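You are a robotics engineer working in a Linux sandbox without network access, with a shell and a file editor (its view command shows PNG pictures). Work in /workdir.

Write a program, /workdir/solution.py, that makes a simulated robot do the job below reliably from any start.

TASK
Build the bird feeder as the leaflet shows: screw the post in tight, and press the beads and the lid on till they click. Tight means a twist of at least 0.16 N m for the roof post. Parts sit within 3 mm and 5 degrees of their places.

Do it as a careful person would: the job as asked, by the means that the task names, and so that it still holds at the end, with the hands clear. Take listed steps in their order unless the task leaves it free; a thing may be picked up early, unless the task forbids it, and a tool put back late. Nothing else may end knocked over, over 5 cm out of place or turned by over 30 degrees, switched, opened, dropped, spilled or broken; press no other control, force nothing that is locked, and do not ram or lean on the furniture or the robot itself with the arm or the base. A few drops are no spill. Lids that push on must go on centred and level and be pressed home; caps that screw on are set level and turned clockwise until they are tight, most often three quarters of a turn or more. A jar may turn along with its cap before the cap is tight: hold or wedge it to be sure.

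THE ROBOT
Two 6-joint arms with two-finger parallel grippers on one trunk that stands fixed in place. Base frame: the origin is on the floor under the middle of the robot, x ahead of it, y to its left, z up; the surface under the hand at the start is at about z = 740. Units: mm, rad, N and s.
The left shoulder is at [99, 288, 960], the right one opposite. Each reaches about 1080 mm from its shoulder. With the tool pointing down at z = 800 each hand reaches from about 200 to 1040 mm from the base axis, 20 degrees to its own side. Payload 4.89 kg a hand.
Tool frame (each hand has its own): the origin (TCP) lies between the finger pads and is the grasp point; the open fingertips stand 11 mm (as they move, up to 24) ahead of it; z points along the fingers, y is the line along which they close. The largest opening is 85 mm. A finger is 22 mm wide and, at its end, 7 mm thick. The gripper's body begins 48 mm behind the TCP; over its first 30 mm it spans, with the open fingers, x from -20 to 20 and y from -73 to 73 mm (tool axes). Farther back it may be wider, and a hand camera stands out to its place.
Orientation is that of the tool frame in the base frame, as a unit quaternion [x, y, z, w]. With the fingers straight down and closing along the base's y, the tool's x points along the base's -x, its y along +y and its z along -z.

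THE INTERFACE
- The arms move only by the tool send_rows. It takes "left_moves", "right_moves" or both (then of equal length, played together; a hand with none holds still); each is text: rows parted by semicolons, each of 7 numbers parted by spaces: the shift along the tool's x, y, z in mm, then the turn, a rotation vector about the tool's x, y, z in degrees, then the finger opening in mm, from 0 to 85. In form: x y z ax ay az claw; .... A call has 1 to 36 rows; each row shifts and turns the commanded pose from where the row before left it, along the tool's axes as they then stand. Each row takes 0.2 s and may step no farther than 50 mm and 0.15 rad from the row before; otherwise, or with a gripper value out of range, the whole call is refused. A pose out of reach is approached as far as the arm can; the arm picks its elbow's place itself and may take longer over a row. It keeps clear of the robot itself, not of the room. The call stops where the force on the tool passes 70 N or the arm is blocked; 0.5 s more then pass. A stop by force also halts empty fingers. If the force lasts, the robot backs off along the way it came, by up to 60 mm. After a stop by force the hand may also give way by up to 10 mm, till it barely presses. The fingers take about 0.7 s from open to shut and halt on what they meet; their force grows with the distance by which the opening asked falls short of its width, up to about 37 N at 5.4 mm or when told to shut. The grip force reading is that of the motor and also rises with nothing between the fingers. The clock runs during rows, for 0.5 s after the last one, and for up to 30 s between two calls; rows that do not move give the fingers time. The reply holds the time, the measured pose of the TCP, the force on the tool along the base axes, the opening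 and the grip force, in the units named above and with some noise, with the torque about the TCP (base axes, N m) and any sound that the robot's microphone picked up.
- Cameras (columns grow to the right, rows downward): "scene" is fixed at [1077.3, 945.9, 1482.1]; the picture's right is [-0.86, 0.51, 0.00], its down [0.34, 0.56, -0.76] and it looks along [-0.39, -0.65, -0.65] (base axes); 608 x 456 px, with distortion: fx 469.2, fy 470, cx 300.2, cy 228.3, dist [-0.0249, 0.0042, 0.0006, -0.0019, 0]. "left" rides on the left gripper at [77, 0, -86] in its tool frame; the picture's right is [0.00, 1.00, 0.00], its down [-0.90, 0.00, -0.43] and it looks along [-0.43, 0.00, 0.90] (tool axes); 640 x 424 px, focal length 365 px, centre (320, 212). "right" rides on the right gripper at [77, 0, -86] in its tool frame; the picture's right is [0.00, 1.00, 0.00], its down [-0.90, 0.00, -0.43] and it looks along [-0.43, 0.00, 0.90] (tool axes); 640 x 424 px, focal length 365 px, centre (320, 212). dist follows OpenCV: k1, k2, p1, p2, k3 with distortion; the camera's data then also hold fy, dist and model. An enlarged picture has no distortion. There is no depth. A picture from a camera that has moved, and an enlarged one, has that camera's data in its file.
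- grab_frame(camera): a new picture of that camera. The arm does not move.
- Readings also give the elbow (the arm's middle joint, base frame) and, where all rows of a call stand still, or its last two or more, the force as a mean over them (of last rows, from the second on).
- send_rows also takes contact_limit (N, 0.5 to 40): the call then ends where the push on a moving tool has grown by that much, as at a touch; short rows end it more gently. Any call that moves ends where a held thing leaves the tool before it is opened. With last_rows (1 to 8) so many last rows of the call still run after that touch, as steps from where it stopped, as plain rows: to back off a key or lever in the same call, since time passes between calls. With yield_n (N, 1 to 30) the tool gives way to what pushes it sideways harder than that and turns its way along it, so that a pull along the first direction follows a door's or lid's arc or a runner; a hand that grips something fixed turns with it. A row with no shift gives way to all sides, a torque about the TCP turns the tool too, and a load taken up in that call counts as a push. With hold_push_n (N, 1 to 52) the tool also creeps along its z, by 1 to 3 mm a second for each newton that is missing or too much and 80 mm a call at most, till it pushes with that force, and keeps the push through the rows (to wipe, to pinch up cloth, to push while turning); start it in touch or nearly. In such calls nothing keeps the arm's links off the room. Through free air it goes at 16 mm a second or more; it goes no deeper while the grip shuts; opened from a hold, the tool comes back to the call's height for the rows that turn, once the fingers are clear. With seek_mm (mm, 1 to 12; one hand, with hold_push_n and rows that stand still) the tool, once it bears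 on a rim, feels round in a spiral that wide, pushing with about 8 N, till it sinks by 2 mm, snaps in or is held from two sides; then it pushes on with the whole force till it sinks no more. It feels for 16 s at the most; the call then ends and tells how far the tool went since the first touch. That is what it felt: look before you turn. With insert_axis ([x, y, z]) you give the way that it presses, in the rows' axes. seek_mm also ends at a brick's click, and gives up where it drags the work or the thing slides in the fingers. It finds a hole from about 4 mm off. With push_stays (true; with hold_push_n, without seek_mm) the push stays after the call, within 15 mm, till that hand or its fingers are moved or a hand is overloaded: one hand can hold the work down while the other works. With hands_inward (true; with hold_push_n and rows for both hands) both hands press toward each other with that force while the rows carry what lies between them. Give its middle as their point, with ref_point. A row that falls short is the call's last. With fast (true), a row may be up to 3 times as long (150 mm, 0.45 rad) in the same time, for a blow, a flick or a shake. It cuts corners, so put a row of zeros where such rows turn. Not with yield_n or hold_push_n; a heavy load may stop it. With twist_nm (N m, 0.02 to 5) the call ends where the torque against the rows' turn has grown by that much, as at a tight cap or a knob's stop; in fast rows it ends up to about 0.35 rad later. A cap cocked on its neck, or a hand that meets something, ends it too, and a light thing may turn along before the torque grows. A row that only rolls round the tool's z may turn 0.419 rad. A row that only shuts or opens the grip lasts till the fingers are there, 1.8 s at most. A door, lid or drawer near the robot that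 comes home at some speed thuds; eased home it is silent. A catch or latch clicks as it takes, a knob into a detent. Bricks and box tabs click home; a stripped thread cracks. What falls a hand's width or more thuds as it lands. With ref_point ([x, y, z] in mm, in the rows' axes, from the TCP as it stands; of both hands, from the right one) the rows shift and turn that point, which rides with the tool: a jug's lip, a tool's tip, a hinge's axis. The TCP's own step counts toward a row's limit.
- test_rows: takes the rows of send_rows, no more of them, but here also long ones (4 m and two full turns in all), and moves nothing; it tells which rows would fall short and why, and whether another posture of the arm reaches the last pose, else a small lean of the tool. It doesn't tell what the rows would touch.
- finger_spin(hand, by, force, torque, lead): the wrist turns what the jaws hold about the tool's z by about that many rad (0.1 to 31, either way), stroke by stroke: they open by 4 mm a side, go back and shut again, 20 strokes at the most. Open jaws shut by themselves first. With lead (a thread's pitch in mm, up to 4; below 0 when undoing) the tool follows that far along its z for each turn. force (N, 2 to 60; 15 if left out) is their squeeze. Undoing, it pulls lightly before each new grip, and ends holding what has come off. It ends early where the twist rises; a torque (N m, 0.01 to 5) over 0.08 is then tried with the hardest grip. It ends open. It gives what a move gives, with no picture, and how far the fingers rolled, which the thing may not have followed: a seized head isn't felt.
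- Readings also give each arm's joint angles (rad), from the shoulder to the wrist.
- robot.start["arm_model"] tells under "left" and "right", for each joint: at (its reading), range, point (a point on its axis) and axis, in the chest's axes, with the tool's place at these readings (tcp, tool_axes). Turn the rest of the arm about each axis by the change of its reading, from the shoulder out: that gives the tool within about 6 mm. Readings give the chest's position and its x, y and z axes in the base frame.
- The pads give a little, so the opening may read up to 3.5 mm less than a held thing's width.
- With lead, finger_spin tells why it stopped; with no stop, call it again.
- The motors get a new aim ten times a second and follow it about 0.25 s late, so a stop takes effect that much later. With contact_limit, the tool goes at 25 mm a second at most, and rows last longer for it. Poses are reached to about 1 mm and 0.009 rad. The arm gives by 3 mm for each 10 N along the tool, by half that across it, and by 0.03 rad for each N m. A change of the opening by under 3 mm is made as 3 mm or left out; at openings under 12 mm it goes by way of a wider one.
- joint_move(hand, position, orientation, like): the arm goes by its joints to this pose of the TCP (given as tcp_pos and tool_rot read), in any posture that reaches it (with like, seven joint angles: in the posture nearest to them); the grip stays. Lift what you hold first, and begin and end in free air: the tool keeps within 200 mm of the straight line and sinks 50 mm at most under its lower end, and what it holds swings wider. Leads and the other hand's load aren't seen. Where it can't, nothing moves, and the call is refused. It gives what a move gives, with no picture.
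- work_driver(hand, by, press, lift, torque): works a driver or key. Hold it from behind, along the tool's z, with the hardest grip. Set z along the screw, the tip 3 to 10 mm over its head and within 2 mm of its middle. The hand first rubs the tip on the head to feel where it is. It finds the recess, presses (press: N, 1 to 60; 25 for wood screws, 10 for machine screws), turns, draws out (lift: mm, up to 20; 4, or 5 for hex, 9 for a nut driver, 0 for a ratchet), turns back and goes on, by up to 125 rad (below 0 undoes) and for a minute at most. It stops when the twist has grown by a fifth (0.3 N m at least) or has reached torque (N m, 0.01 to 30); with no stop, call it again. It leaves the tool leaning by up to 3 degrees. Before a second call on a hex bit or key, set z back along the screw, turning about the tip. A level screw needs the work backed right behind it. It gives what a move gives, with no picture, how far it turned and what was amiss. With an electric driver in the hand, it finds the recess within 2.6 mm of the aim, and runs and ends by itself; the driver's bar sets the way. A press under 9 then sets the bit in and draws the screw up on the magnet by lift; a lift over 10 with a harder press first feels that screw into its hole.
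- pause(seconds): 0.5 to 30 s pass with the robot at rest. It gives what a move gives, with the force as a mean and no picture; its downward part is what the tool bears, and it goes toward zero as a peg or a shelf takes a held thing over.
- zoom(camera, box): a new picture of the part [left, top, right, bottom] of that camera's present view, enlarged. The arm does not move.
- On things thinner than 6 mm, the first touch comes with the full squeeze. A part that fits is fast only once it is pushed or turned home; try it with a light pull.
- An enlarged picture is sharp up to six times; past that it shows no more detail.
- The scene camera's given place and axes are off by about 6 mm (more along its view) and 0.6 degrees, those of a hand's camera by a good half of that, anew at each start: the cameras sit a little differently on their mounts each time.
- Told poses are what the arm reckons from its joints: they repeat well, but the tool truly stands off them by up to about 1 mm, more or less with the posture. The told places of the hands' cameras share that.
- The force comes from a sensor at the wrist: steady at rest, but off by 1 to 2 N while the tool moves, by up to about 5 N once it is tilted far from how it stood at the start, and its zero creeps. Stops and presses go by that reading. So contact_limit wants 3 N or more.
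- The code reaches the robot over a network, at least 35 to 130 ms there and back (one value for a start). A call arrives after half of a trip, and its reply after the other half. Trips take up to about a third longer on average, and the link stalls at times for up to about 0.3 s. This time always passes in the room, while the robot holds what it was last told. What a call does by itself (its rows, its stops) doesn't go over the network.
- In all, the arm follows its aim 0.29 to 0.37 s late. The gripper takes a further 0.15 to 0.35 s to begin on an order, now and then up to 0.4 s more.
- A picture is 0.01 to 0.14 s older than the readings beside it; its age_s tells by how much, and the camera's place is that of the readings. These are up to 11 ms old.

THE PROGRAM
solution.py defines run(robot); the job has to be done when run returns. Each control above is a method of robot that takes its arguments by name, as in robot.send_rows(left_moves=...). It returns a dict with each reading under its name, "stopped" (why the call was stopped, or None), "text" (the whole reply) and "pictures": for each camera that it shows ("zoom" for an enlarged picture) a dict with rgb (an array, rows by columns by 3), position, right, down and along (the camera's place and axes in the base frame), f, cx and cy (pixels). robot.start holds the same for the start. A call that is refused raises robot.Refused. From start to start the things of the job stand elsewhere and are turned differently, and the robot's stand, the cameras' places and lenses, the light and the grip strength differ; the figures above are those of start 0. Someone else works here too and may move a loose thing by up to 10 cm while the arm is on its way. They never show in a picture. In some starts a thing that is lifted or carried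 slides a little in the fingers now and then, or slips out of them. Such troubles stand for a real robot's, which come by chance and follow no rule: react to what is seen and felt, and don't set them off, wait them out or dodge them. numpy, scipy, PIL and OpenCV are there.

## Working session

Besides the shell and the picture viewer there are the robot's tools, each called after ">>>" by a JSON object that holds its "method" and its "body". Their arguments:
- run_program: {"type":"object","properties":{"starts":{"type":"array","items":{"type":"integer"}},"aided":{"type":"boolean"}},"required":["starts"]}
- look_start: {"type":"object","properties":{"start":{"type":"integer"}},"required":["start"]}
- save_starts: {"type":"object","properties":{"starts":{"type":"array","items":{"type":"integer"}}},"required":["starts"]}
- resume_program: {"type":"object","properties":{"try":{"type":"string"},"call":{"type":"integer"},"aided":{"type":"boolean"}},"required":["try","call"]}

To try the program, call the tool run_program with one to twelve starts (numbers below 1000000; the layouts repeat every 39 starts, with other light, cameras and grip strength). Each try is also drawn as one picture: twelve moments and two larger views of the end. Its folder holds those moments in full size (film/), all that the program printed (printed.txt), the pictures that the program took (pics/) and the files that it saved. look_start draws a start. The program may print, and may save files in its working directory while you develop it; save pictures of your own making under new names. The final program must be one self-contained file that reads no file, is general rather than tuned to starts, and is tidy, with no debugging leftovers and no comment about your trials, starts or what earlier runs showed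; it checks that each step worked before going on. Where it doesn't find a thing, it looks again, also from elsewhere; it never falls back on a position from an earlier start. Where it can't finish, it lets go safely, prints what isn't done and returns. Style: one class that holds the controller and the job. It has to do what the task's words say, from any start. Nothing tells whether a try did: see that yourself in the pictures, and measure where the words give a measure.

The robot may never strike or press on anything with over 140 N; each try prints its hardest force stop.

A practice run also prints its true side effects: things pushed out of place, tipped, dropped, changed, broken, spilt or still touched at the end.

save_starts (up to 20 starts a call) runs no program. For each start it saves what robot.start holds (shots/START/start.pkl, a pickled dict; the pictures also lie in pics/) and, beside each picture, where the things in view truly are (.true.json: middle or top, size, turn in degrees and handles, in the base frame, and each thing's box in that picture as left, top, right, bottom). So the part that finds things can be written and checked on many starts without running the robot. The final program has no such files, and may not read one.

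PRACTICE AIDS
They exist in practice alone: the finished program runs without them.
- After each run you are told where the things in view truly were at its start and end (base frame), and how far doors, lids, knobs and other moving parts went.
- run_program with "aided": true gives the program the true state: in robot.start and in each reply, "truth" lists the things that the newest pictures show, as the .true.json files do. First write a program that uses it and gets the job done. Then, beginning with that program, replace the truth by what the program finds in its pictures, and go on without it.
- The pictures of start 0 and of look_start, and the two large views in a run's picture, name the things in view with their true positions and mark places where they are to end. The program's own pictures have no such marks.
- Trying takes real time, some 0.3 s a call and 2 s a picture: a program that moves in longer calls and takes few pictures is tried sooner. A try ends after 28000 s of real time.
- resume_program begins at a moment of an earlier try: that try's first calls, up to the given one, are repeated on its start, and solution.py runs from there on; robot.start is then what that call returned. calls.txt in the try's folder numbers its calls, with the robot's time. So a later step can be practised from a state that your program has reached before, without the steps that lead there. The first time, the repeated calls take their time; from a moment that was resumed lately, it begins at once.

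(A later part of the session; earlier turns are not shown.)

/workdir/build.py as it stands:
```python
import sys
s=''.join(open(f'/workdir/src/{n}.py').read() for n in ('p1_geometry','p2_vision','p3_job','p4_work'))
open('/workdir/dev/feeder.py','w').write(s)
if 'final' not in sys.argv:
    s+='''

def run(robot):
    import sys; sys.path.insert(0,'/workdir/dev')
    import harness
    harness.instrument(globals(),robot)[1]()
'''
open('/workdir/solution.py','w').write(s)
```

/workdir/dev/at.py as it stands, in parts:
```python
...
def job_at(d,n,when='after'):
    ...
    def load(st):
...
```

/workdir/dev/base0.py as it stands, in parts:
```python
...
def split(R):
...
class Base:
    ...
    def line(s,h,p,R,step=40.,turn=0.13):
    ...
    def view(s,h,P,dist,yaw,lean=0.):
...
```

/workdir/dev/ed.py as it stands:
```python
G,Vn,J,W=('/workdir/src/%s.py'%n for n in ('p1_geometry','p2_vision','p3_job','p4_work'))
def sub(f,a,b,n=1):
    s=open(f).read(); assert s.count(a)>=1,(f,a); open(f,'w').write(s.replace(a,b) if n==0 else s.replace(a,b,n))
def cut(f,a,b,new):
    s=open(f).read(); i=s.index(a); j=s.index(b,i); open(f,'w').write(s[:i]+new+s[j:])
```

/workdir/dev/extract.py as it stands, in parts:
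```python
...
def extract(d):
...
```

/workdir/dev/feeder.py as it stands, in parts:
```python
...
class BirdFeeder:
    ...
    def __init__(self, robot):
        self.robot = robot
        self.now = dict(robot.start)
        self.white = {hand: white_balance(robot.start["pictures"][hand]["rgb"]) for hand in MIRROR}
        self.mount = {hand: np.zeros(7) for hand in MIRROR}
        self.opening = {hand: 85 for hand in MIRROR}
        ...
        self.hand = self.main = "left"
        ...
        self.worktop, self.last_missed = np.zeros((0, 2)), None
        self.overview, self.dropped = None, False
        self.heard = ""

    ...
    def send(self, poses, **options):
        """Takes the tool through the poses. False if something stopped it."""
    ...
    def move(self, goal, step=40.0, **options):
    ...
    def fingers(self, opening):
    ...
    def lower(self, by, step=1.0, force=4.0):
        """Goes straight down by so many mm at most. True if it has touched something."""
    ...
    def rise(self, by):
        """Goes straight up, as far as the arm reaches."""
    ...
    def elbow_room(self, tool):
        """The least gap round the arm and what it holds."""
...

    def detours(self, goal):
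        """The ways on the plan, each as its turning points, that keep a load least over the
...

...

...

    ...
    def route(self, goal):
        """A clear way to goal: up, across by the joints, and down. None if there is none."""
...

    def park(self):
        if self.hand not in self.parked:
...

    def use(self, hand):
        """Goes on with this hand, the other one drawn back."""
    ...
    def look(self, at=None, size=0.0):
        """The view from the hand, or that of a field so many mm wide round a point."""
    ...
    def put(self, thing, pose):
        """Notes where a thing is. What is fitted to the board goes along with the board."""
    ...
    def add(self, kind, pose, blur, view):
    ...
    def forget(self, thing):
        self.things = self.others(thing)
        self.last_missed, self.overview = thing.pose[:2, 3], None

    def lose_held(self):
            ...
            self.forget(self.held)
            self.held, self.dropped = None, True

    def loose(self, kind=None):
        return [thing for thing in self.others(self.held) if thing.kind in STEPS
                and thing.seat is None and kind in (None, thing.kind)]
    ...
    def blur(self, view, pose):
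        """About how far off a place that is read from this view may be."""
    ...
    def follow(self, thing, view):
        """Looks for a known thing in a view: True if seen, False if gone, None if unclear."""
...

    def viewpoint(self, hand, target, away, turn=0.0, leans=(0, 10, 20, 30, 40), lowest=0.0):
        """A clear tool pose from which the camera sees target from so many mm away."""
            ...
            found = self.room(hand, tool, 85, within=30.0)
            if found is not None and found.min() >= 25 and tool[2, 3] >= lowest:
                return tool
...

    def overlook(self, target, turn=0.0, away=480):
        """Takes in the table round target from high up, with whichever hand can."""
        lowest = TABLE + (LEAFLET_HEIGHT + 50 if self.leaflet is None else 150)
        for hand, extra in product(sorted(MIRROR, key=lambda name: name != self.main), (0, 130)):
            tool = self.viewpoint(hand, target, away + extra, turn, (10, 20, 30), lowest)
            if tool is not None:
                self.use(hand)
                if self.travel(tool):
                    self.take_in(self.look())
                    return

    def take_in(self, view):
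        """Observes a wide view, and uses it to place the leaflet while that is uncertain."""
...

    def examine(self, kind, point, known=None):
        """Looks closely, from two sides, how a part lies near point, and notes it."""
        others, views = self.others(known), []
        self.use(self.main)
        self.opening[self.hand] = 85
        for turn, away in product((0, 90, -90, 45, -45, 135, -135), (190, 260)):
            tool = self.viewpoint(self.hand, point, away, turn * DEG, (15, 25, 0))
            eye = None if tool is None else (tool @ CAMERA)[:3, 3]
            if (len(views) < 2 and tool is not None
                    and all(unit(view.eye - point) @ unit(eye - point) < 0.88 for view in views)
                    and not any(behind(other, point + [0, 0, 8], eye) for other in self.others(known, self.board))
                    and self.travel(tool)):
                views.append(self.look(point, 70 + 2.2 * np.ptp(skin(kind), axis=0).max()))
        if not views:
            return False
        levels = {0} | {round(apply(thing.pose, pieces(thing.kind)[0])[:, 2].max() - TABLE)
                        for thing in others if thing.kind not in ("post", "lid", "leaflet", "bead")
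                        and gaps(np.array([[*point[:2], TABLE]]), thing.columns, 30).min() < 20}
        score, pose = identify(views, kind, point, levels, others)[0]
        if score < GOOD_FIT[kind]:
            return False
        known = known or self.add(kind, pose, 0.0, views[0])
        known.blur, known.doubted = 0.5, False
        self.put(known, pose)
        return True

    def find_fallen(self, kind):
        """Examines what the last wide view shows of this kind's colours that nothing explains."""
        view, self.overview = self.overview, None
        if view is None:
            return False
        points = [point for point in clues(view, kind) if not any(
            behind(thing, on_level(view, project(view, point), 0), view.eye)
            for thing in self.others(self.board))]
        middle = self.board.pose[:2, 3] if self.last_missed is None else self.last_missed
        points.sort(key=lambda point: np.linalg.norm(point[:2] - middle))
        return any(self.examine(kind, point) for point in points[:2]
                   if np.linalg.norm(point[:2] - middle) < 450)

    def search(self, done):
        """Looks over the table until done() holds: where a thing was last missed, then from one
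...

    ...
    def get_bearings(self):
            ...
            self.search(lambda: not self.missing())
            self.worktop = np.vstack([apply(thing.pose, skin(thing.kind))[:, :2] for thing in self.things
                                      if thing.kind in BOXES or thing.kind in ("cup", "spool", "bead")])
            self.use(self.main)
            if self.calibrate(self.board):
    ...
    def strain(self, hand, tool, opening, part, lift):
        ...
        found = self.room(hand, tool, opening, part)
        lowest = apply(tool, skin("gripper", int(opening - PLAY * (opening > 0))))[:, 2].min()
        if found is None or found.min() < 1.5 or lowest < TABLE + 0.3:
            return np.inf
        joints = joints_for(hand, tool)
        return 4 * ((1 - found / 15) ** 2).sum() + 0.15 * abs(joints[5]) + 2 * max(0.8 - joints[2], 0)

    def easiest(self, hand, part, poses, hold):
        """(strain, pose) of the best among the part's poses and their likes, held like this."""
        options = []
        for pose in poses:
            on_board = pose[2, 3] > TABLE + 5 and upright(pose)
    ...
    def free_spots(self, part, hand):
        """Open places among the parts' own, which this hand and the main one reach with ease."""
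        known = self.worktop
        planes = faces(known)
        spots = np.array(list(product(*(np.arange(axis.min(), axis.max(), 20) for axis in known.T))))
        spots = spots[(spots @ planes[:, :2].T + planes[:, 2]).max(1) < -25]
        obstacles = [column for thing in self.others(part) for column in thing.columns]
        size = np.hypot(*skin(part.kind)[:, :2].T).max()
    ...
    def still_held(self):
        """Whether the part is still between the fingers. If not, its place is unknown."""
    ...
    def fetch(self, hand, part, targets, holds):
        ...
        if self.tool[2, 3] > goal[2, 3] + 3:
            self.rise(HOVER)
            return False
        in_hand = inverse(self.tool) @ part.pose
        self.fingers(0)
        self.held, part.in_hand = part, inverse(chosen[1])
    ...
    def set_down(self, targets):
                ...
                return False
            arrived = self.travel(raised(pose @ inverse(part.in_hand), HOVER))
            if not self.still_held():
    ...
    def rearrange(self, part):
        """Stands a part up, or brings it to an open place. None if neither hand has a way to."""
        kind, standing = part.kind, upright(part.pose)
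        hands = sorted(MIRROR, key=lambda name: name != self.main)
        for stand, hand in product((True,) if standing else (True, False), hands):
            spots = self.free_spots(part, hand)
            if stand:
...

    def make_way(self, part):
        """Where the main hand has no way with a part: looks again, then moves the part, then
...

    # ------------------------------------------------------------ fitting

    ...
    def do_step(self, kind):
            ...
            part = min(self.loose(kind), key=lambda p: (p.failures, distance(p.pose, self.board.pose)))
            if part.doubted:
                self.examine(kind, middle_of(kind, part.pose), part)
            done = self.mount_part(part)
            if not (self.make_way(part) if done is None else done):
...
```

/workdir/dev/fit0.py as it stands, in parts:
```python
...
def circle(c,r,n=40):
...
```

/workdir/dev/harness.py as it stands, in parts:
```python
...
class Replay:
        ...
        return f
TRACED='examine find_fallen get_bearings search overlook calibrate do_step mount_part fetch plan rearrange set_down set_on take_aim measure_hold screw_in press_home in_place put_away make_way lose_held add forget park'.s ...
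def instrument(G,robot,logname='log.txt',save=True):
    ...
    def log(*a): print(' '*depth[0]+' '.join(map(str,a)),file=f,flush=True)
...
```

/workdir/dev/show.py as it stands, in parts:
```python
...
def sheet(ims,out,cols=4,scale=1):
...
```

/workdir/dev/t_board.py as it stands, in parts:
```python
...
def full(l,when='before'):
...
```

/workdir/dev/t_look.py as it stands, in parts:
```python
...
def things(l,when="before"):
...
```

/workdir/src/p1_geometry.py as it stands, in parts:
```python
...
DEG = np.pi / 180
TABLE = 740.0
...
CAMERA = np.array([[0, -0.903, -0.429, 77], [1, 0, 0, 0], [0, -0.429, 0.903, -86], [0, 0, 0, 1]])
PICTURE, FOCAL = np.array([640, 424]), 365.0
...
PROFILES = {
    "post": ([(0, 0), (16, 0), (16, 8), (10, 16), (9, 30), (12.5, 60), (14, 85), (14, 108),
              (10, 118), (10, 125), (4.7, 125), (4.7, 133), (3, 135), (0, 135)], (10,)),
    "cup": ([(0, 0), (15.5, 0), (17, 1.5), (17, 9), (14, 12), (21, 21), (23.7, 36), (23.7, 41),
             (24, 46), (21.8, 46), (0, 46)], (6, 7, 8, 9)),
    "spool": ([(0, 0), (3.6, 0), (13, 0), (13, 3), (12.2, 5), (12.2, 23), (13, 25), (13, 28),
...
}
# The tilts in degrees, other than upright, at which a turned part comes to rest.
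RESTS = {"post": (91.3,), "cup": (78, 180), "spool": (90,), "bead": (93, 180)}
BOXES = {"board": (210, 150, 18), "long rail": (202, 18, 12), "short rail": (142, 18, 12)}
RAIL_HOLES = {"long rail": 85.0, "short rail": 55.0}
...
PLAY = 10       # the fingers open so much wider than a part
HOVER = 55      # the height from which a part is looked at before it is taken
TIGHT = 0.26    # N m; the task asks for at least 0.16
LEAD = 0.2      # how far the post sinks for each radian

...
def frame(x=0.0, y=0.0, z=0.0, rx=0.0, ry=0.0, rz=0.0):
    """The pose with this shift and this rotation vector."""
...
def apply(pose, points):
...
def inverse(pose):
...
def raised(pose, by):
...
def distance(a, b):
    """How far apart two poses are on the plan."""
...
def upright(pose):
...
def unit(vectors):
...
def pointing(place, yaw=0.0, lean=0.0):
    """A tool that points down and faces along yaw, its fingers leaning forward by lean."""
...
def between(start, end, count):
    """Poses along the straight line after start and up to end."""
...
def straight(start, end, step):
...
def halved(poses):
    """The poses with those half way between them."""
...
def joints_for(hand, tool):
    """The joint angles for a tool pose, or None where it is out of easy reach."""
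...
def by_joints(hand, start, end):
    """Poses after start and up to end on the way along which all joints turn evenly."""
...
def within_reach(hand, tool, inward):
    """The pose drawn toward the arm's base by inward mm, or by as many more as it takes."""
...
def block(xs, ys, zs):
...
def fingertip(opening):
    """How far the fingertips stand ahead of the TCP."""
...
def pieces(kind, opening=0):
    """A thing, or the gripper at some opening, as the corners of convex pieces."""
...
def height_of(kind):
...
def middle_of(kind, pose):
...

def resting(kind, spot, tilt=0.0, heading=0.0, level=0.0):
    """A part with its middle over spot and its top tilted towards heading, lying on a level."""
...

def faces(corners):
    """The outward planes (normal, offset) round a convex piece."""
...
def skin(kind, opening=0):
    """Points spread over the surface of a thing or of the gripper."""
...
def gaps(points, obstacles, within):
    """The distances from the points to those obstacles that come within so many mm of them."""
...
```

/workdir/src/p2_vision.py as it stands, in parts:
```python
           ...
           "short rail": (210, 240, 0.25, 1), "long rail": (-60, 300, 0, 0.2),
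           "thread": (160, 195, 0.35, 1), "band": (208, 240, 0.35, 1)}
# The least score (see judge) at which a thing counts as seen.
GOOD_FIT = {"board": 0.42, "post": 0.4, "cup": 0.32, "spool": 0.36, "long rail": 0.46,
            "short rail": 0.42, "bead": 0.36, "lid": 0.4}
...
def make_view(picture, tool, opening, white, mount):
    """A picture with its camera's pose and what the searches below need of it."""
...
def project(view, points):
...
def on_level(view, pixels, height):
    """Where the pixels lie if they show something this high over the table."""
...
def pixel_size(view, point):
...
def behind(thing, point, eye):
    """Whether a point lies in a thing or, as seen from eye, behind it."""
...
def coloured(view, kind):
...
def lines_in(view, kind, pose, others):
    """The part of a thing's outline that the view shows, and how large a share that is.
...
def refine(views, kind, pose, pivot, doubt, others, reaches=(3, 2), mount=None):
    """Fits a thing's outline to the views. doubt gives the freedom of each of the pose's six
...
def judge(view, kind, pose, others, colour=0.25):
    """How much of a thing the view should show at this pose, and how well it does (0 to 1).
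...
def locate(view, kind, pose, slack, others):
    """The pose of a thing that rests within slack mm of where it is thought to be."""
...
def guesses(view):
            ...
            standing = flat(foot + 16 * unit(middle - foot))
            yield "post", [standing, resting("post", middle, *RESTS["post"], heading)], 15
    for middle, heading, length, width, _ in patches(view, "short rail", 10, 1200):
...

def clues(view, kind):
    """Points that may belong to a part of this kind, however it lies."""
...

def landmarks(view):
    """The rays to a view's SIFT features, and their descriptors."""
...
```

```bash
cd /workdir; cp -r src tmp/src_024; python3 - <<'E'
import sys; sys.path.insert(0,'dev')
from ed import *
sub(G,'''# The tilts in degrees, other than upright, at which a turned part comes to rest.
RESTS = {"post": (91.3,), "cup": (78, 180), "spool": (90,), "bead": (93, 180)}
''','''# The tilts in degrees at which a part may lie when it has toppled or leans on something.
RESTS = {"post": (91.3, 84, 99), "cup": (78, 180), "spool": (90,), "bead": (93, 132, 180),
         "long rail": (5, 10, 17, 90), "short rail": (7, 14, 22, 90), "lid": (8, 16, 25, 35, 44)}
''')
sub(G,'''HOVER = 55      # the height from which a part is looked at before it is taken
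''','''HOVER = 55      # the height from which a part is looked at before it is taken
CARRY = 40      # the height at which it is carried where nothing is in the way
''')
cut(G,'def resting(','def faces(','''def size_of(kind):
    return np.ptp(np.vstack(pieces(kind)), axis=0).max()


def lowest(kind, pose):
    """How high over the table a thing's lowest point is."""
    return apply(pose, np.vstack(pieces(kind)))[:, 2].min() - TABLE


def resting(kind, spot, tilt=0.0, heading=0.0, level=0.0):
    """A part with its middle over spot and its top tilted towards heading, lying on a level.
    A toppled rail stands on its long edge."""
    turn = frame(rx=tilt * DEG) if kind in BOXES and tilt == 90 else frame(ry=tilt * DEG)
    pose = frame(*spot[:2], rz=heading) @ turn @ frame(z=-height_of(kind) / 2)
    return raised(pose, level - lowest(kind, pose))


''')
sub(Vn,'''           "thread": (160, 195, 0.35, 1), "band": (208, 240, 0.35, 1)}
''','''           "thread": (160, 195, 0.35, 1)}
# The colour by which a part shows however it lies, and the other parts that have it too.
MARKS = {"cup": ("short rail", "short rail", "lid"), "spool": ("thread",),
         "short rail": ("short rail", "cup", "lid"), "long rail": ("long rail", "cup", "lid")}
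''')
cut(Vn,'def clues(','def landmarks(','''def silhouette(view, solids, margin):
    """The pixels of the convex solids, each given by its corners, and so many more round them."""
    mask = np.zeros(PICTURE[::-1], np.uint8)
    for corners in solids:
        hull = cv2.convexHull(np.clip(project(view, corners), -5000, 5000).astype(np.int32))
        cv2.fillConvexPoly(mask, hull, 1)
    return cv2.dilate(mask, np.ones((2 * int(margin) + 1,) * 2)) > 0


def strays(view, kind, others):
    """The pixels that have a part's colour and belong to none of the other things."""
    colour, *alike = MARKS.get(kind, (kind,))
    scale = pixel_size(view, on_level(view, view.centre, 20))
    mask = coloured(view, colour)
    if kind == "long rail":
        grey = np.log(view.rgb.min(2) + 15)
        mask &= cv2.morphologyEx(grey, cv2.MORPH_TOPHAT, np.ones((int(32 / scale),) * 2)) > 0.12
    solids = [apply(view.tool, piece) for piece in pieces("gripper", view.opening)[:5]]
    solids += [apply(other.pose, piece) for other in others for piece in pieces(other.kind)
               if other.kind in (kind, "leaflet", *alike)]
    return mask & ~silhouette(view, solids, 3 / scale + 1)


def clues(view, kind, others):
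    """Points that may belong to a part of this kind, however it lies."""
    mask = strays(view, kind, others).astype(np.uint8)
    thin = int(5 / pixel_size(view, on_level(view, view.centre, 20))) * (kind != "cup")
    mask = cv2.morphologyEx(mask, cv2.MORPH_OPEN, np.ones((thin + 1, thin + 1)))
    mask = cv2.morphologyEx(mask, cv2.MORPH_CLOSE, np.ones((7, 7)))
    _, _, stats, centres = cv2.connectedComponentsWithStats(mask)
    points = on_level(view, centres[1:], 20)
    least = 30 if kind == "cup" else 5 * size_of(kind) / (1 + (size_of(kind) < 30))
    return [point for point, area in zip(points, stats[1:, cv2.CC_STAT_AREA])
            if area * pixel_size(view, point) ** 2 > least]


def identify(views, kind, point, levels, others):
    """The ways in which a part may lie near point on one of the levels, as (score, pose)."""
    size, first = size_of(kind), views[0]
    near = [clue for clue in clues(first, kind, others) if np.linalg.norm(clue - point) < 25 + size / 3]
    pixel = project(first, min(near or [point], key=lambda clue: np.linalg.norm(clue - point)))
    for level, tilt in product(levels, (0, *RESTS[kind])):
        count = 1 if tilt % 180 == 0 and kind in PROFILES else 9 if tilt % 90 == 0 and kind != "post" else 18
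        for heading in np.arange(count) * 20 * DEG:
            height = middle_of(kind, resting(kind, point, tilt, heading, level))[2] - TABLE
            pose = resting(kind, on_level(first, pixel, height), tilt, heading, level)
            pose = locate(first, kind, pose, min(size / 2, 35), others)
            free = 0.1 * (tilt % 180 > 0)
            doubt = [3, 3, 25 * free, free * (kind in BOXES), free, 0.1 * (count > 1)]
            pose = refine(views, kind, pose, frame(*middle_of(kind, pose), rz=heading), doubt,
                          others, (10, 6, 3, 2))[0]
            shares, scores = np.array([judge(view, kind, pose, others, 0) for view in views]).T
            score = shares @ scores / max(shares.sum(), 0.4 * len(views))
            yield score - 0.2 * free, raised(pose, max(-lowest(kind, pose), 0))


''')
# ---- routes
cut(J,'    def detours(','    def park(','''    def route(self, start, goal):
        """A clear way to goal: up, across by the joints, and down. None if there is none."""
        spare = np.clip(min(self.elbow_room(start), self.elbow_room(goal)) - 2, -5, 10)
        top = max(start[2, 3], goal[2, 3])
        for lift, inward in product((0, 20, 50, 90, 150, 220, 300), (0, 120)):
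            ends = [within_reach(self.hand, raised(pose, top + lift - pose[2, 3]), inward)
                    for pose in (start, goal)]
            if ends[0] is None or ends[1] is None:
                continue
            across = by_joints(self.hand, *ends) + ends[1:]
            up, down = straight(start, ends[0], 40), straight(ends[1], goal, 40)
            if (all(self.elbow_room(pose) >= 18 for pose in halved([ends[0]] + across))
                    and all(self.elbow_room(pose) >= spare for pose in halved(up + down)[1:]
                            if min(distance(pose, start), distance(pose, goal)) > 1)):
                return up + up[-1:] + across + down + [goal]
        return None

    def effort(self, poses):
        """How far a load goes by these poses. Going high up or over the board counts for more."""
        places = np.array([middle_of(self.held.kind, pose @ self.held.in_hand) for pose in poses])
        edge = np.array(BOXES["board"][:2]) / 2 + size_of(self.held.kind) / 4 + 15
        over = (np.abs(apply(inverse(self.board.pose), places)[:, :2]) < edge).all(1)
        weights = 3 * over + (places[:, 2] - TABLE) / 50
        return np.linalg.norm(np.diff(places, axis=0), axis=1) @ weights[1:]

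    def carrying_route(self, goal):
        """A way for a load that keeps it low and beside the board for as long as can be."""
        start, board = self.tool, self.board.pose
        ways = [self.route(start, goal)]
        if ways[0] is None or joints_for(self.hand, start) is None or distance(start, goal) < 100:
            return ways[0]
        x, y = np.array(BOXES["board"][:2]) / 2 + min(size_of(self.held.kind), 150) / 2 + 30
        seat = np.clip(apply(inverse(board), goal[:3, 3]), -85, 85)
        spots = apply(board, np.vstack([block((-x, x), (-y, seat[1], y), [0]),
                                        block(seat[:1], (-y, y), [0])]))
        direct, rounds = [start] + by_joints(self.hand, start, goal), []
        for turns in [*permutations(spots, 1), *permutations(spots, 2)]:
            lengths = np.cumsum(np.linalg.norm(np.diff([start[:3, 3], *turns, goal[:3, 3]], axis=0)[:, :2], axis=1))
            stops = [direct[int(length / lengths[-1] * (len(direct) - 1))].copy() for length in lengths[:-1]]
            for stop, turn in zip(stops, turns):
                stop[:3, 3] = *turn[:2], min(start[2, 3], goal[2, 3])
            rounds.append(list(zip([start] + stops, stops + [goal])))
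        rounds.sort(key=lambda legs: self.effort([pose for leg in legs for pose in between(*leg, 6)]))
        for legs in rounds[:10]:
            if all(self.elbow_room(stop) >= 18 for stop, _ in legs[1:]):
                parts = [self.route(*leg) for leg in legs]
                ways += [sum(parts, [])] if all(parts) else []
        return min(ways, key=self.effort)

    def travel(self, goal):
        """Goes to goal by a clear way; with a load, at half the pace."""
        way = self.route(self.tool, goal) if self.held is None else self.carrying_route(goal)
        if way is None:
            return False
        self.parked.discard(self.hand)
        return self.send(way if self.held is None else halved([self.tool] + way)[1:] + [goal])

''')
sub(J,'''            self.held, self.dropped = None, True
''','''            self.held, self.dropped = None, True
            for part in self.loose():
                part.doubted |= np.linalg.norm(part.pose[:2, 3] - self.last_missed) < 120
''')
sub(J,'''                self.use(hand)
                if self.travel(tool):
                    self.take_in(self.look())
''','''                self.use(hand)
                if self.held is None:
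                    self.opening[hand] = 85
                if self.travel(tool):
                    self.take_in(self.look())
''')
cut(J,'    def examine(','    def search(','''    def examine(self, kind, point, known=None):
        """Looks closely, from three sides, how a part lies near point, and notes it."""
        others, views, size = self.others(known), [], size_of(kind)
        self.use(self.main)
        self.opening[self.hand] = 85
        for turn, away in product((0, 110, -110, 60, -60, 160, -160), (175, 240)):
            tool = self.viewpoint(self.hand, point, away + size / 2, turn * DEG, (15, 25, 0))
            if tool is None or len(views) == 3:
                continue
            eye = (tool @ CAMERA)[:3, 3]
            if (all(unit(view.eye - point) @ unit(eye - point) < 0.88 for view in views)
                    and not any(behind(other, point + [0, 0, 8], eye) for other in others
                                if other.kind in ("post", "lid", "leaflet"))
                    and self.travel(tool)):
                views.append(self.look(point, 70 + 2.2 * size))
        if not views:
            return False
        self.follow(self.board, views[0])
        levels = {0} | {round(apply(thing.pose, pieces(thing.kind)[0])[:, 2].max() - TABLE)
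                        for thing in others if thing.kind not in ("post", "lid", "leaflet")
                        and gaps(np.array([[*point[:2], TABLE]]), thing.columns, 30).min() < 10}
        score, pose = max(identify(views, kind, point, levels, others), key=lambda way: way[0])
        if score < GOOD_FIT[kind]:
            return False
        known = known or self.add(kind, pose, 0.0, views[0])
        known.blur, known.doubted = 0.5, False
        self.put(known, pose)
        return True

    def find_fallen(self, kind):
        """Examines what the last wide view shows of this kind's colour that nothing explains."""
        view, self.overview = self.overview, None
        middle = self.board.pose[:2, 3] if self.last_missed is None else self.last_missed
        points = [] if view is None else clues(view, kind, self.things)
        for point in sorted(points, key=lambda point: np.linalg.norm(point[:2] - middle))[:3]:
            tried = sum(np.linalg.norm(point - other) < 25 for other in self.false_clues)
            if tried < 2 and np.linalg.norm(point[:2] - middle) < 450:
                if self.examine(kind, point):
                    return True
                self.false_clues.append(point)
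        return False

''')
sub(J,'self.overview, self.dropped = None, False','self.overview, self.false_clues, self.dropped = None, [], False')
sub(J,'self.last_missed, self.overview = thing.pose[:2, 3], None','self.last_missed, self.overview, self.false_clues = thing.pose[:2, 3], None, []')
sub(J,'leans=(0, 10, 20, 30, 40), lowest=0.0)','leans=(0, 10, 20, 30, 40), floor=0.0)')
sub(J,'tool[2, 3] >= lowest:','tool[2, 3] >= floor:')
sub(J,'lowest = TABLE + (LEAFLET','floor = TABLE + (LEAFLET')
sub(J,'(10, 20, 30), lowest)','(10, 20, 30), floor)')
sub(Vn,'*RESTS["post"], heading','RESTS["post"][0], heading')
sub(W,'''        lowest = apply(tool, skin("gripper", int(opening - PLAY * (opening > 0))))[:, 2].min()
        if found is None or found.min() < 1.5 or lowest < TABLE + 0.3:
            return np.inf
        joints = joints_for(hand, tool)
        return 4 * ((1 - found / 15) ** 2).sum() + 0.15 * abs(joints[5]) + 2 * max(0.8 - joints[2], 0)
''','''        tips = apply(tool, skin("gripper", int(max(opening - PLAY, 0))))[:, 2].min()
        if found is None or found.min() < 1.5 or tips < TABLE + 0.3:
            return np.inf
        joints = joints_for(hand, tool)
        return (4 * ((1 - found / 15) ** 2).sum() + 8 * abs(tool[2, 1]) + 0.15 * abs(joints[5])
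                + 2 * max(0.8 - joints[2], 0))
''')
sub(W,'''            self.rise(HOVER)
            if self.still_held():
                return True
''','''            self.rise(CARRY)
            if self.still_held():
                return True
''')
sub(W,"arrived = self.travel(raised(pose @ inverse(part.in_hand), HOVER))","arrived = self.travel(raised(pose @ inverse(part.in_hand), CARRY))")
sub(W,'''        kind, standing = part.kind, upright(part.pose)
''','''        kind, standing = part.kind, upright(part.pose)
        if kind in BOXES and not standing:
            return None
''')
cut(W,'    def make_way(','    # ------------------------------------------------------------ fitting','''    def nudge(self, part):
        """Pushes a part into the open with the shut fingertips. A rail on its edge is tipped over."""
        middle, size = middle_of(part.kind, part.pose), size_of(part.kind)
        points = apply(part.pose, skin(part.kind)) - middle
        obstacles = [column for thing in self.others(part) for column in thing.columns]
        tipping = part.kind in BOXES and not upright(part.pose)
        length = 25 if tipping else 30 + size / 3
        lengthwise = part.pose[:, 0 if part.kind in BOXES else 2]
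        planes, options = faces(self.worktop), []
        for turn, side in product((90, -90) if tipping else range(0, 360, 15), (90, -90)):
            heading = np.arctan2(lengthwise[1], lengthwise[0]) + turn * DEG
            way, across = frame(rz=heading)[:3, :2].T
            back = (points @ way)[np.abs(points @ across) < 11].min()
            tips = middle + way * (back - 13) + [0, 0, 5 if tipping else points[:, 2].min() + 3]
            start = pointing(tips, heading + side * DEG) @ frame(z=-fingertip(0))
            end = frame(*way * (length + 6)) @ start
            front = middle + points[points @ way > 0] + [0, 0, 3]
            room = [gaps(front + way * by, obstacles, 30).min() for by in np.linspace(0, length, 6)]
            outside = (planes[:, :2] @ (middle + way * length)[:2] + planes[:, 2]).max()
            strain = max(self.strain(self.main, tool, 0, part, HOVER) for tool in (start, end))
            if min(room) > min(room[0], 3) - 2 and strain < np.inf:
                options.append((strain - room[-1] + max(outside + 40, 0), start, end))
        if not options:
            return False
        _, start, end = min(options, key=lambda option: option[0])
        self.use(self.main)
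        if not self.travel(raised(start, HOVER)):
            return False
        self.fingers(0)
        if not self.lower(HOVER, 4, 6):
            self.move(end, 4, contact_limit=8)
        self.rise(HOVER)
        self.forget(part)
        return True

    def make_way(self, part):
        """Where the main hand has no way with a part: looks again, then moves the part, then
        whatever stands close to it or to the board, and pushes it if all that is no help."""
        if not part.failures and upright(part.pose):
            for thing in (self.board, part):
                self.overlook(thing.pose[:3, 3], away=330)
            return False
        stuck = not part.moved or not upright(part.pose)
        gap = [gaps(apply(thing.pose, skin(thing.kind)), (part if stuck else self.board).columns, 60).min()
               for thing in self.loose()]
        for apart, thing in sorted(zip(gap, self.loose()), key=lambda pair: (pair[1] is not part, pair[0])):
            if stuck if thing is part else apart < 60 and not thing.moved:
                done = self.rearrange(thing)
                if done is not None:
                    return done
        return stuck and self.nudge(part)

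''')
sub(W,'''            if part.doubted:
                self.examine(kind, middle_of(kind, part.pose), part)
''','''            if part.doubted:
                self.examine(kind, middle_of(kind, part.pose), part)
''')
E
sed -i "s/TRACED='examine/TRACED='nudge examine/" dev/harness.py; python3 build.py; cd dev; cat > t_clue.py <<'E'
from at import *
ims=[]
for a in sys.argv[1:]:
    d,n,kind=a.split(':'); l=get(d,int(n)); v=V(l); o=np.clip(v.rgb,0,255).astype(np.uint8).copy()
    T=[t for t in things(l,'after') if not(t.kind==kind and kind=='long rail')]
    o[strays(v,kind,T)]=(0,255,0)
    for p in clues(v,kind,T):
        u=project(v,p); cv2.circle(o,(int(u[0]),int(u[1])),8,(255,0,255),2)
    ims.append(o)
sheet(ims,'/workdir/tmp/a.png',2 if len(ims)<5 else 3,.8)
E
python3 t_clue.py 023_start2:105:cup 023_start2:137:cup 023_start2:163:cup "023_start2:105:long rail" "023_start2:137:long rail" "023_start2:117:long rail"
```

```text
(no output)
```

View /workdir/tmp/a.png

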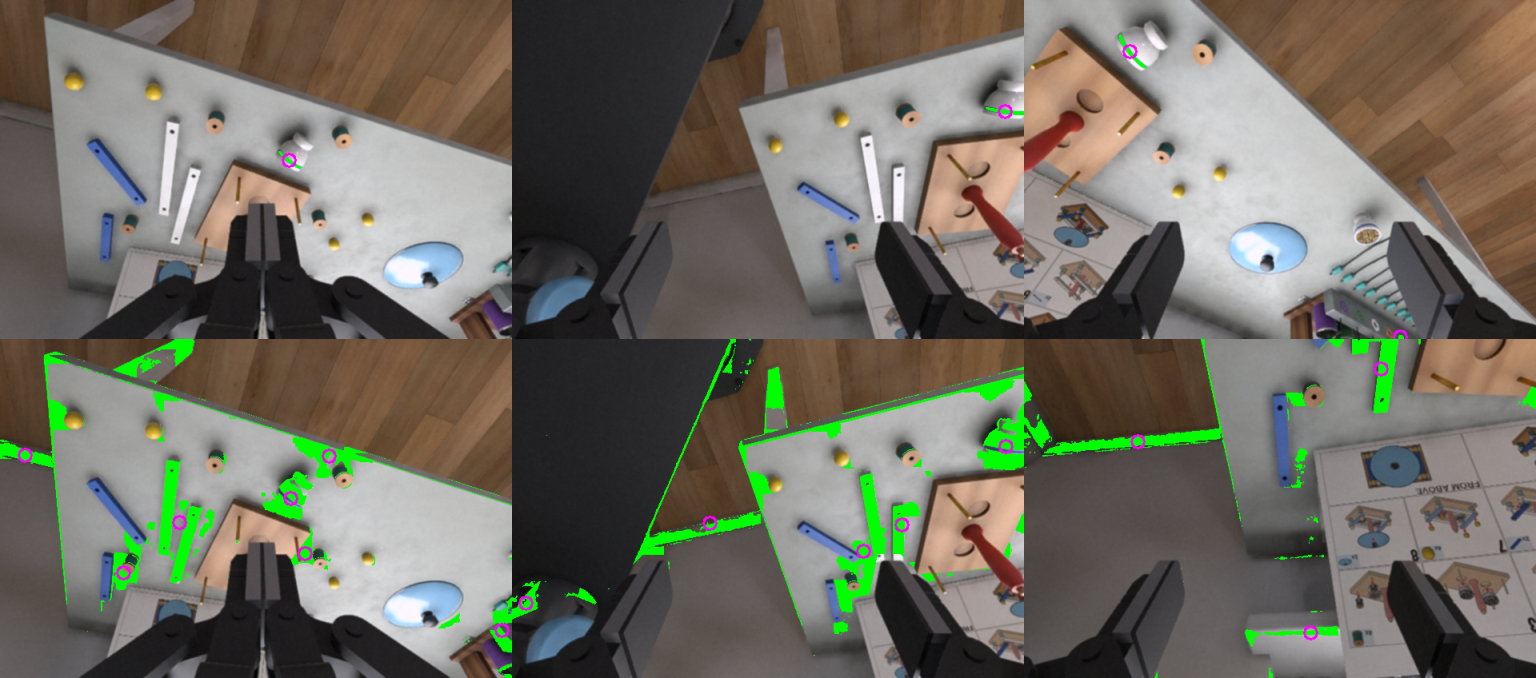

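```bash
cd /workdir; python3 - <<'E'
import sys; sys.path.insert(0,'dev')
from ed import *
sub(Vn,'''        grey = np.log(view.rgb.min(2) + 15)
        mask &= cv2.morphologyEx(grey, cv2.MORPH_TOPHAT, np.ones((int(32 / scale),) * 2)) > 0.12
''','''        grey = view.rgb.mean(2)
        weights, field = (mask * grey**4).astype(np.float32), (int(100 / scale),) * 2
        mask &= grey * cv2.blur(weights, field) > 1.05 * cv2.blur(weights * grey, field)
''')
E
python3 build.py; cd dev; python3 - <<'E' > /tmp/args
from extract import *
import random
out=[]
for d in ('021_start1','021_start3','021_start4','021_start5','021_start6','021_start7','021_start9','021_start10','023_start2'):
    L=[l for l in extract(d) if l['by'] in('overlook','calibrate')]
    from feeder import *
    def sc(l):
        v=make_view(l['picture'],l['tool'],l['opening'],l['white'],l['mount'])
        return sum(lines_in(v,k,p,[])[1] for k,p,_,_ in l['after']['things'] if k=='long rail')
    print(f"{d}:{max(L[:7],key=sc)['n']}:long rail")
E
mapfile -t A < /tmp/args; python3 t_clue.py "${A[@]}"
```

```text
(no output)
```

View /workdir/tmp/a.png

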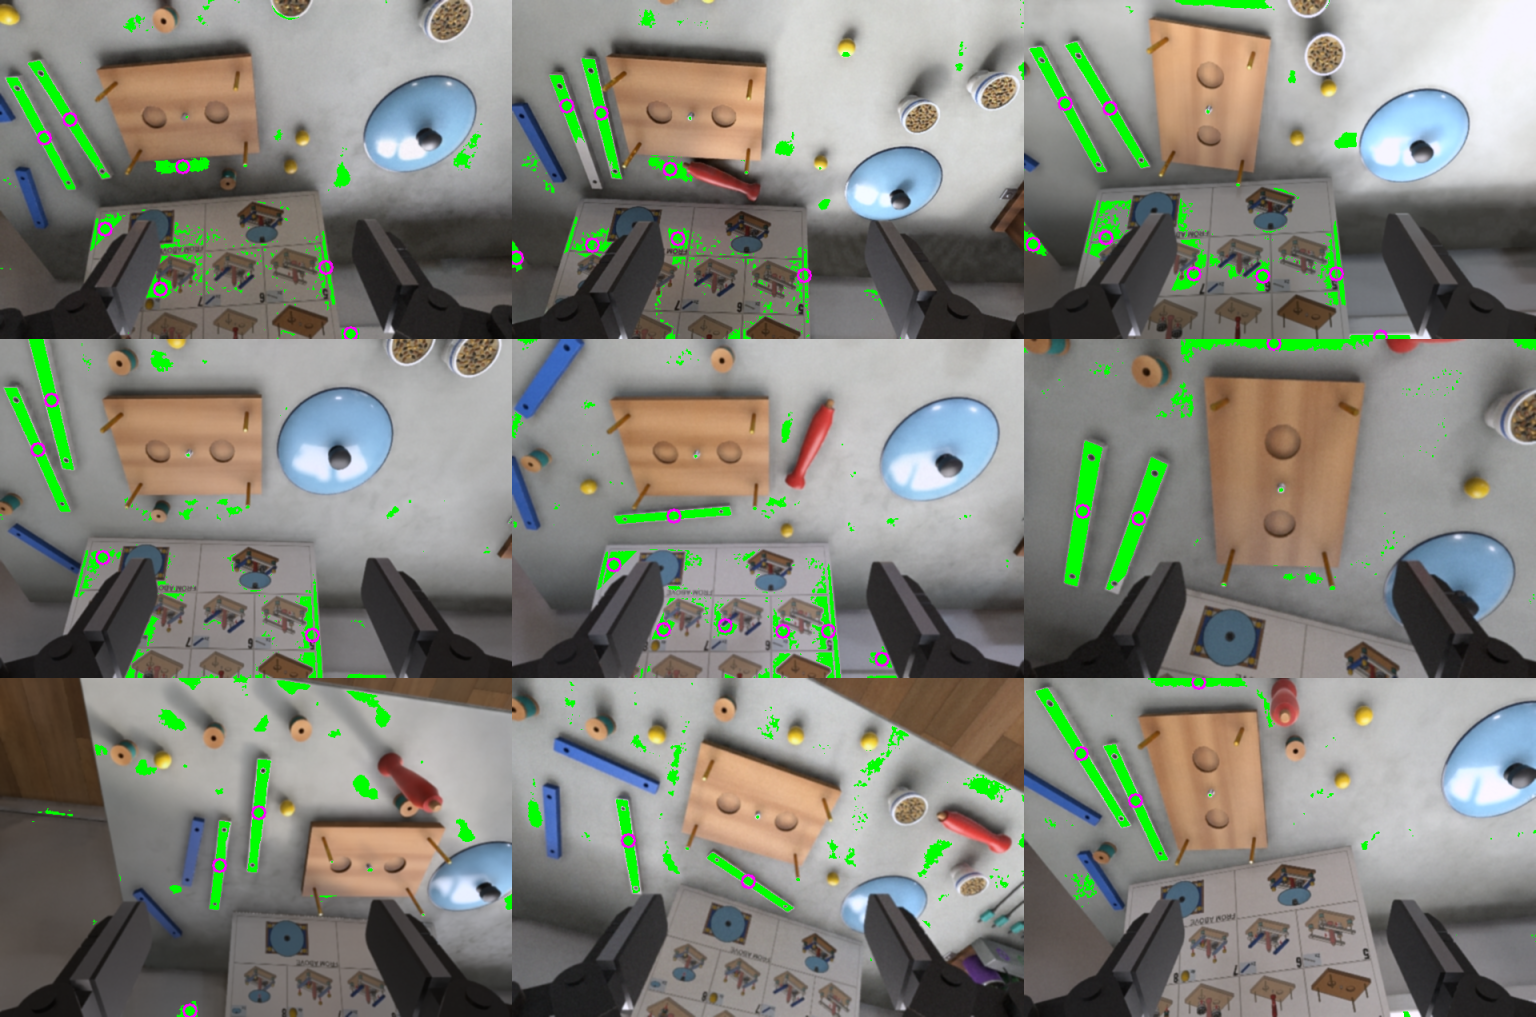

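```bash
cd /workdir; sed -i 's/> 1.05 \* cv2.blur/> 1.06 * cv2.blur/' src/p2_vision.py; python3 build.py; cd dev; cat > t_x.py <<'E'
from at import *
import time
from PIL import Image, ImageDraw
ims=[]
for d in ('021_start1','021_start3','021_start9'):
  start,calls=pickle.load(open(f'/workdir/runs/{d}/calls.pkl','rb'))
  L=extract(d); im=np.full((560,560,3),255,np.uint8); px=lambda p:(int(280-(p[1]-150)*.6),int(330-(p[0]-650)*.6))
  first=True
  for a,b in zip(L,L[1:]):
    if a['by']=='fetch' and b['by']=='measure_hold':
        j=job_at(d,b['n'],'before'); part=j.held
        if first:
            for t in j.things: cv2.polylines(im,[cv2.convexHull(np.array([px(p) for p in apply(t.pose,skin(t.kind))]))],True,(0,0,0))
            first=False
        s=raised(a['tool'],CARRY-HOVER); j.now[j.hand+'_tcp_pos']=s[:3,3]; j.now[j.hand+'_tool_rot']=Rotation.from_matrix(s[:3,:3]).as_quat()
        t=time.time(); w=j.carrying_route(b['tool']); t=time.time()-t
        if w is None: print('none',part.kind); continue
        H=[lowest(part.kind,p@part.in_hand) for p in w]
        print(part.kind,len(w),'%.1fs'%t,'hmax %.0f'%max(H),end=' | ')
        for p,q,h in zip(w,w[1:],H): cv2.line(im,px(p[:3,3]),px(q[:3,3]),(0,160,0) if h<50 else (0,0,255) if h<100 else (255,0,0),1,cv2.LINE_AA)
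  print(); ims.append(im)
sheet(ims,'/workdir/tmp/a.png',3,.9)
j=job_at('023_start16',45); p=j.loose('post')[0]
j.use=lambda h:None
j.travel=lambda g:print('go',harness.fmt(g))
t=time.time(); print(harness.fmt(p),j.nudge(p),time.time()-t)
E
python3 t_x.py
```

```text
post 16 0.5s hmax 66 | cup 24 0.5s hmax 182 | cup 33 0.7s hmax 181 | spool 13 0.3s hmax 91 | spool 8 0.0s hmax 112 | spool 24 0.3s hmax 93 | spool 22 0.2s hmax 128 | long rail 27 0.3s hmax 92 | long rail 19 0.1s hmax 111 | short rail 15 0.2s hmax 95 | short rail 47 0.2s hmax 92 | bead 26 0.3s hmax 163 | bead 34 0.6s hmax 94 | bead 38 0.5s hmax 162 | bead 27 0.3s hmax 127 | lid 22 0.1s hmax 202 | 
post 38 0.2s hmax 114 | post 25 0.0s hmax 153 | post 19 0.1s hmax 42 | cup 37 0.8s hmax 181 | cup 33 1.2s hmax 180 | spool 15 0.4s hmax 92 | spool 32 0.5s hmax 114 | spool 32 0.4s hmax 92 | spool 24 0.2s hmax 127 | long rail 28 0.3s hmax 91 | long rail 18 0.3s hmax 112 | short rail 14 0.2s hmax 92 | short rail 28 0.4s hmax 185 | bead 39 0.3s hmax 163 | bead 26 0.4s hmax 93 | bead 22 0.3s hmax 164 | bead 25 0.3s hmax 128 | lid 25 0.4s hmax 185 | lid 21 0.1s hmax 190 | 
post 15 0.4s hmax 48 | post 20 0.3s hmax 42 | post 15 0.5s hmax 48 | post 15 0.5s hmax 48 | post 15 0.5s hmax 49 | post 15 0.5s hmax 49 | post 15 0.5s hmax 48 | cup 34 0.5s hmax 185 | cup 32 0.9s hmax 48 | spool 14 0.3s hmax 91 | spool 34 0.5s hmax 115 | spool 26 0.2s hmax 92 | spool 25 0.2s hmax 128 | long rail 23 0.5s hmax 90 | long rail 20 0.3s hmax 111 | short rail 18 0.2s hmax 112 | short rail 23 0.1s hmax 181 | bead 12 0.2s hmax 166 | bead 24 0.4s hmax 91 | bead 31 0.3s hmax 163 | bead 27 0.3s hmax 127 | lid 17 0.1s hmax 195 | 
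go <604.7 315.0 819.8 y-25.9 t180.0>
post<525.2 228.2 758.9 y34.1 t93.8> False 0.13361382484436035
```

View /workdir/tmp/a.png

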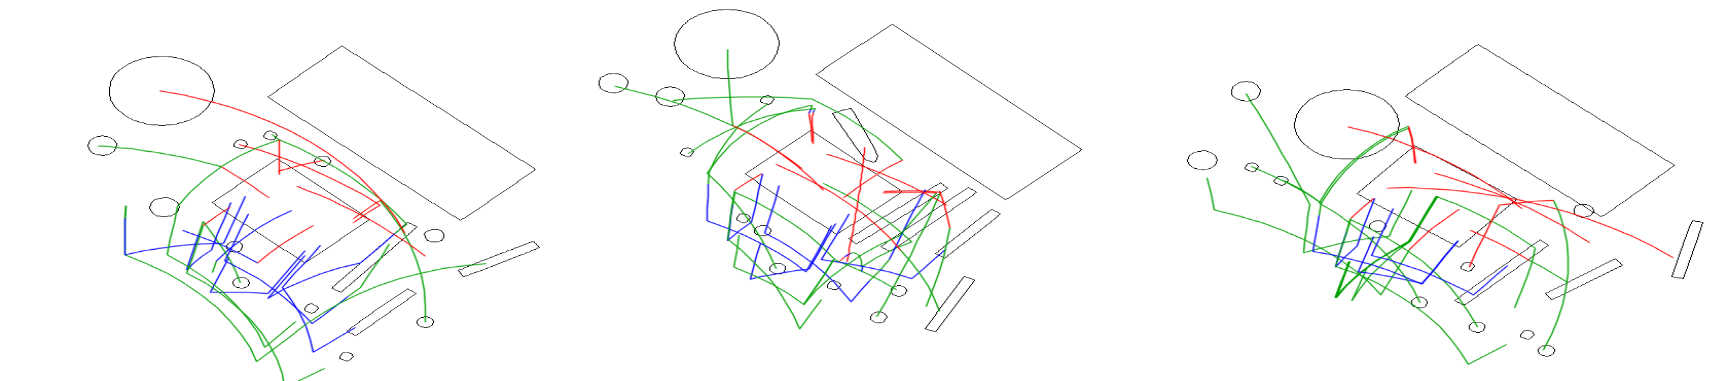

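```bash
cd /workdir; python3 - <<'E'
import sys; sys.path.insert(0,'dev')
from ed import *
sub(J,'''            if (all(self.elbow_room(pose) >= 18 for pose in halved([ends[0]] + across))
                    and all(self.elbow_room(pose) >= spare for pose in halved(up + down)[1:]
                            if min(distance(pose, start), distance(pose, goal)) > 1)):
                return up + up[-1:] + across + down + [goal]
''','''            way = up + up[-1:] + across + down + [goal]
            away = ((min(distance(pose, start), distance(pose, goal)), pose) for pose in halved(way))
            if all(self.elbow_room(pose) >= min(spare + far / 3, 18) for far, pose in away if far > 1):
                return way
''')
sub(J,'''        """How far a load goes by these poses. Going high up or over the board counts for more."""
''','''        """How far a load goes by these poses. It counts for more where that is high up, over the
        board, or towards the table's edge."""
''')
sub(J,'''        weights = 3 * over + (places[:, 2] - TABLE) / 50
''','''        weights = 3 * over + (places[:, 2] - TABLE) / 50 + np.clip(self.outside(places) / 10 + 3, 0, 6)
''')
sub(J,'''    def effort(self, poses):''','''    def outside(self, points):
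        """How far the points lie outside the stretch of table on which the parts were found."""
        planes = faces(self.worktop)
        return (points[..., :2] @ planes[:, :2].T + planes[:, 2]).max(-1)

    def effort(self, poses):''')
sub(W,'''        known = self.worktop
        planes = faces(known)
        spots = np.array(list(product(*(np.arange(axis.min(), axis.max(), 20) for axis in known.T))))
        spots = spots[(spots @ planes[:, :2].T + planes[:, 2]).max(1) < -25]
''','''        axes = [np.arange(axis.min(), axis.max(), 20) for axis in self.worktop.T]
        spots = np.array(list(product(*axes)))
        spots = spots[self.outside(spots) < -25]
''')
sub(W,"        planes, options = faces(self.worktop), []\n","        options = []\n")
sub(W,"            outside = (planes[:, :2] @ (middle + way * length)[:2] + planes[:, 2]).max()\n","            outside = self.outside(middle + way * length)\n")
sub(J,'''            self.worktop = np.vstack([apply(thing.pose, skin(thing.kind))[:, :2] for thing in self.things
                                      if thing.kind in BOXES or thing.kind in ("cup", "spool", "bead")])
''','''            self.worktop = np.vstack([apply(thing.pose, pieces(thing.kind)[0])[:, :2]
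                                      for thing in self.others(self.leaflet)])
''')
E
python3 build.py; cd dev; sed -i "s/j.worktop=.*/j.worktop=np.vstack([apply(t.pose,pieces(t.kind)[0])[:,:2] for t in j.things if t.kind!='leaflet'])/" at.py; python3 t_x.py
```

```text
post 16 0.6s hmax 66 | cup 22 0.5s hmax 121 | cup 27 0.5s hmax 51 | spool 9 0.4s hmax 111 | spool 8 0.1s hmax 112 | spool 20 0.4s hmax 113 | spool 22 0.2s hmax 128 | long rail 23 0.5s hmax 142 | long rail 19 0.2s hmax 111 | short rail 18 0.3s hmax 113 | short rail 28 0.7s hmax 143 | bead 26 0.5s hmax 163 | bead 30 0.6s hmax 114 | bead 33 0.6s hmax 161 | bead 23 0.4s hmax 129 | lid 22 0.2s hmax 202 | 
post 38 0.2s hmax 114 | post 25 0.0s hmax 153 | post 19 0.1s hmax 42 | cup 39 0.9s hmax 122 | cup 27 0.8s hmax 50 | spool 16 0.5s hmax 112 | spool 32 0.5s hmax 114 | spool 28 0.5s hmax 112 | spool 24 0.3s hmax 127 | long rail 24 0.5s hmax 141 | long rail 18 0.2s hmax 112 | short rail 18 0.2s hmax 112 | short rail 28 0.5s hmax 185 | bead 15 0.3s hmax 165 | bead 22 0.5s hmax 113 | bead 22 0.3s hmax 164 | bead 20 0.4s hmax 133 | lid 25 0.5s hmax 185 | lid 21 0.2s hmax 190 | 
post 31 0.5s hmax 46 | post 20 0.4s hmax 42 | post 31 0.5s hmax 43 | post 31 0.5s hmax 44 | post 31 0.5s hmax 43 | post 31 0.5s hmax 43 | post 31 0.5s hmax 43 | cup 37 0.5s hmax 124 | cup 28 0.8s hmax 78 | spool 17 0.3s hmax 112 | spool 34 0.5s hmax 115 | spool 22 0.2s hmax 112 | spool 25 0.2s hmax 128 | long rail 24 0.5s hmax 140 | long rail 20 0.3s hmax 111 | short rail 18 0.2s hmax 112 | short rail 33 0.5s hmax 140 | bead 12 0.3s hmax 166 | bead 21 0.5s hmax 111 | bead 31 0.4s hmax 163 | bead 23 0.3s hmax 129 | lid 23 0.1s hmax 195 | 
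go <604.7 315.0 819.8 y-25.9 t180.0>
post<525.2 228.2 758.9 y34.1 t93.8> False 0.17206549644470215
```

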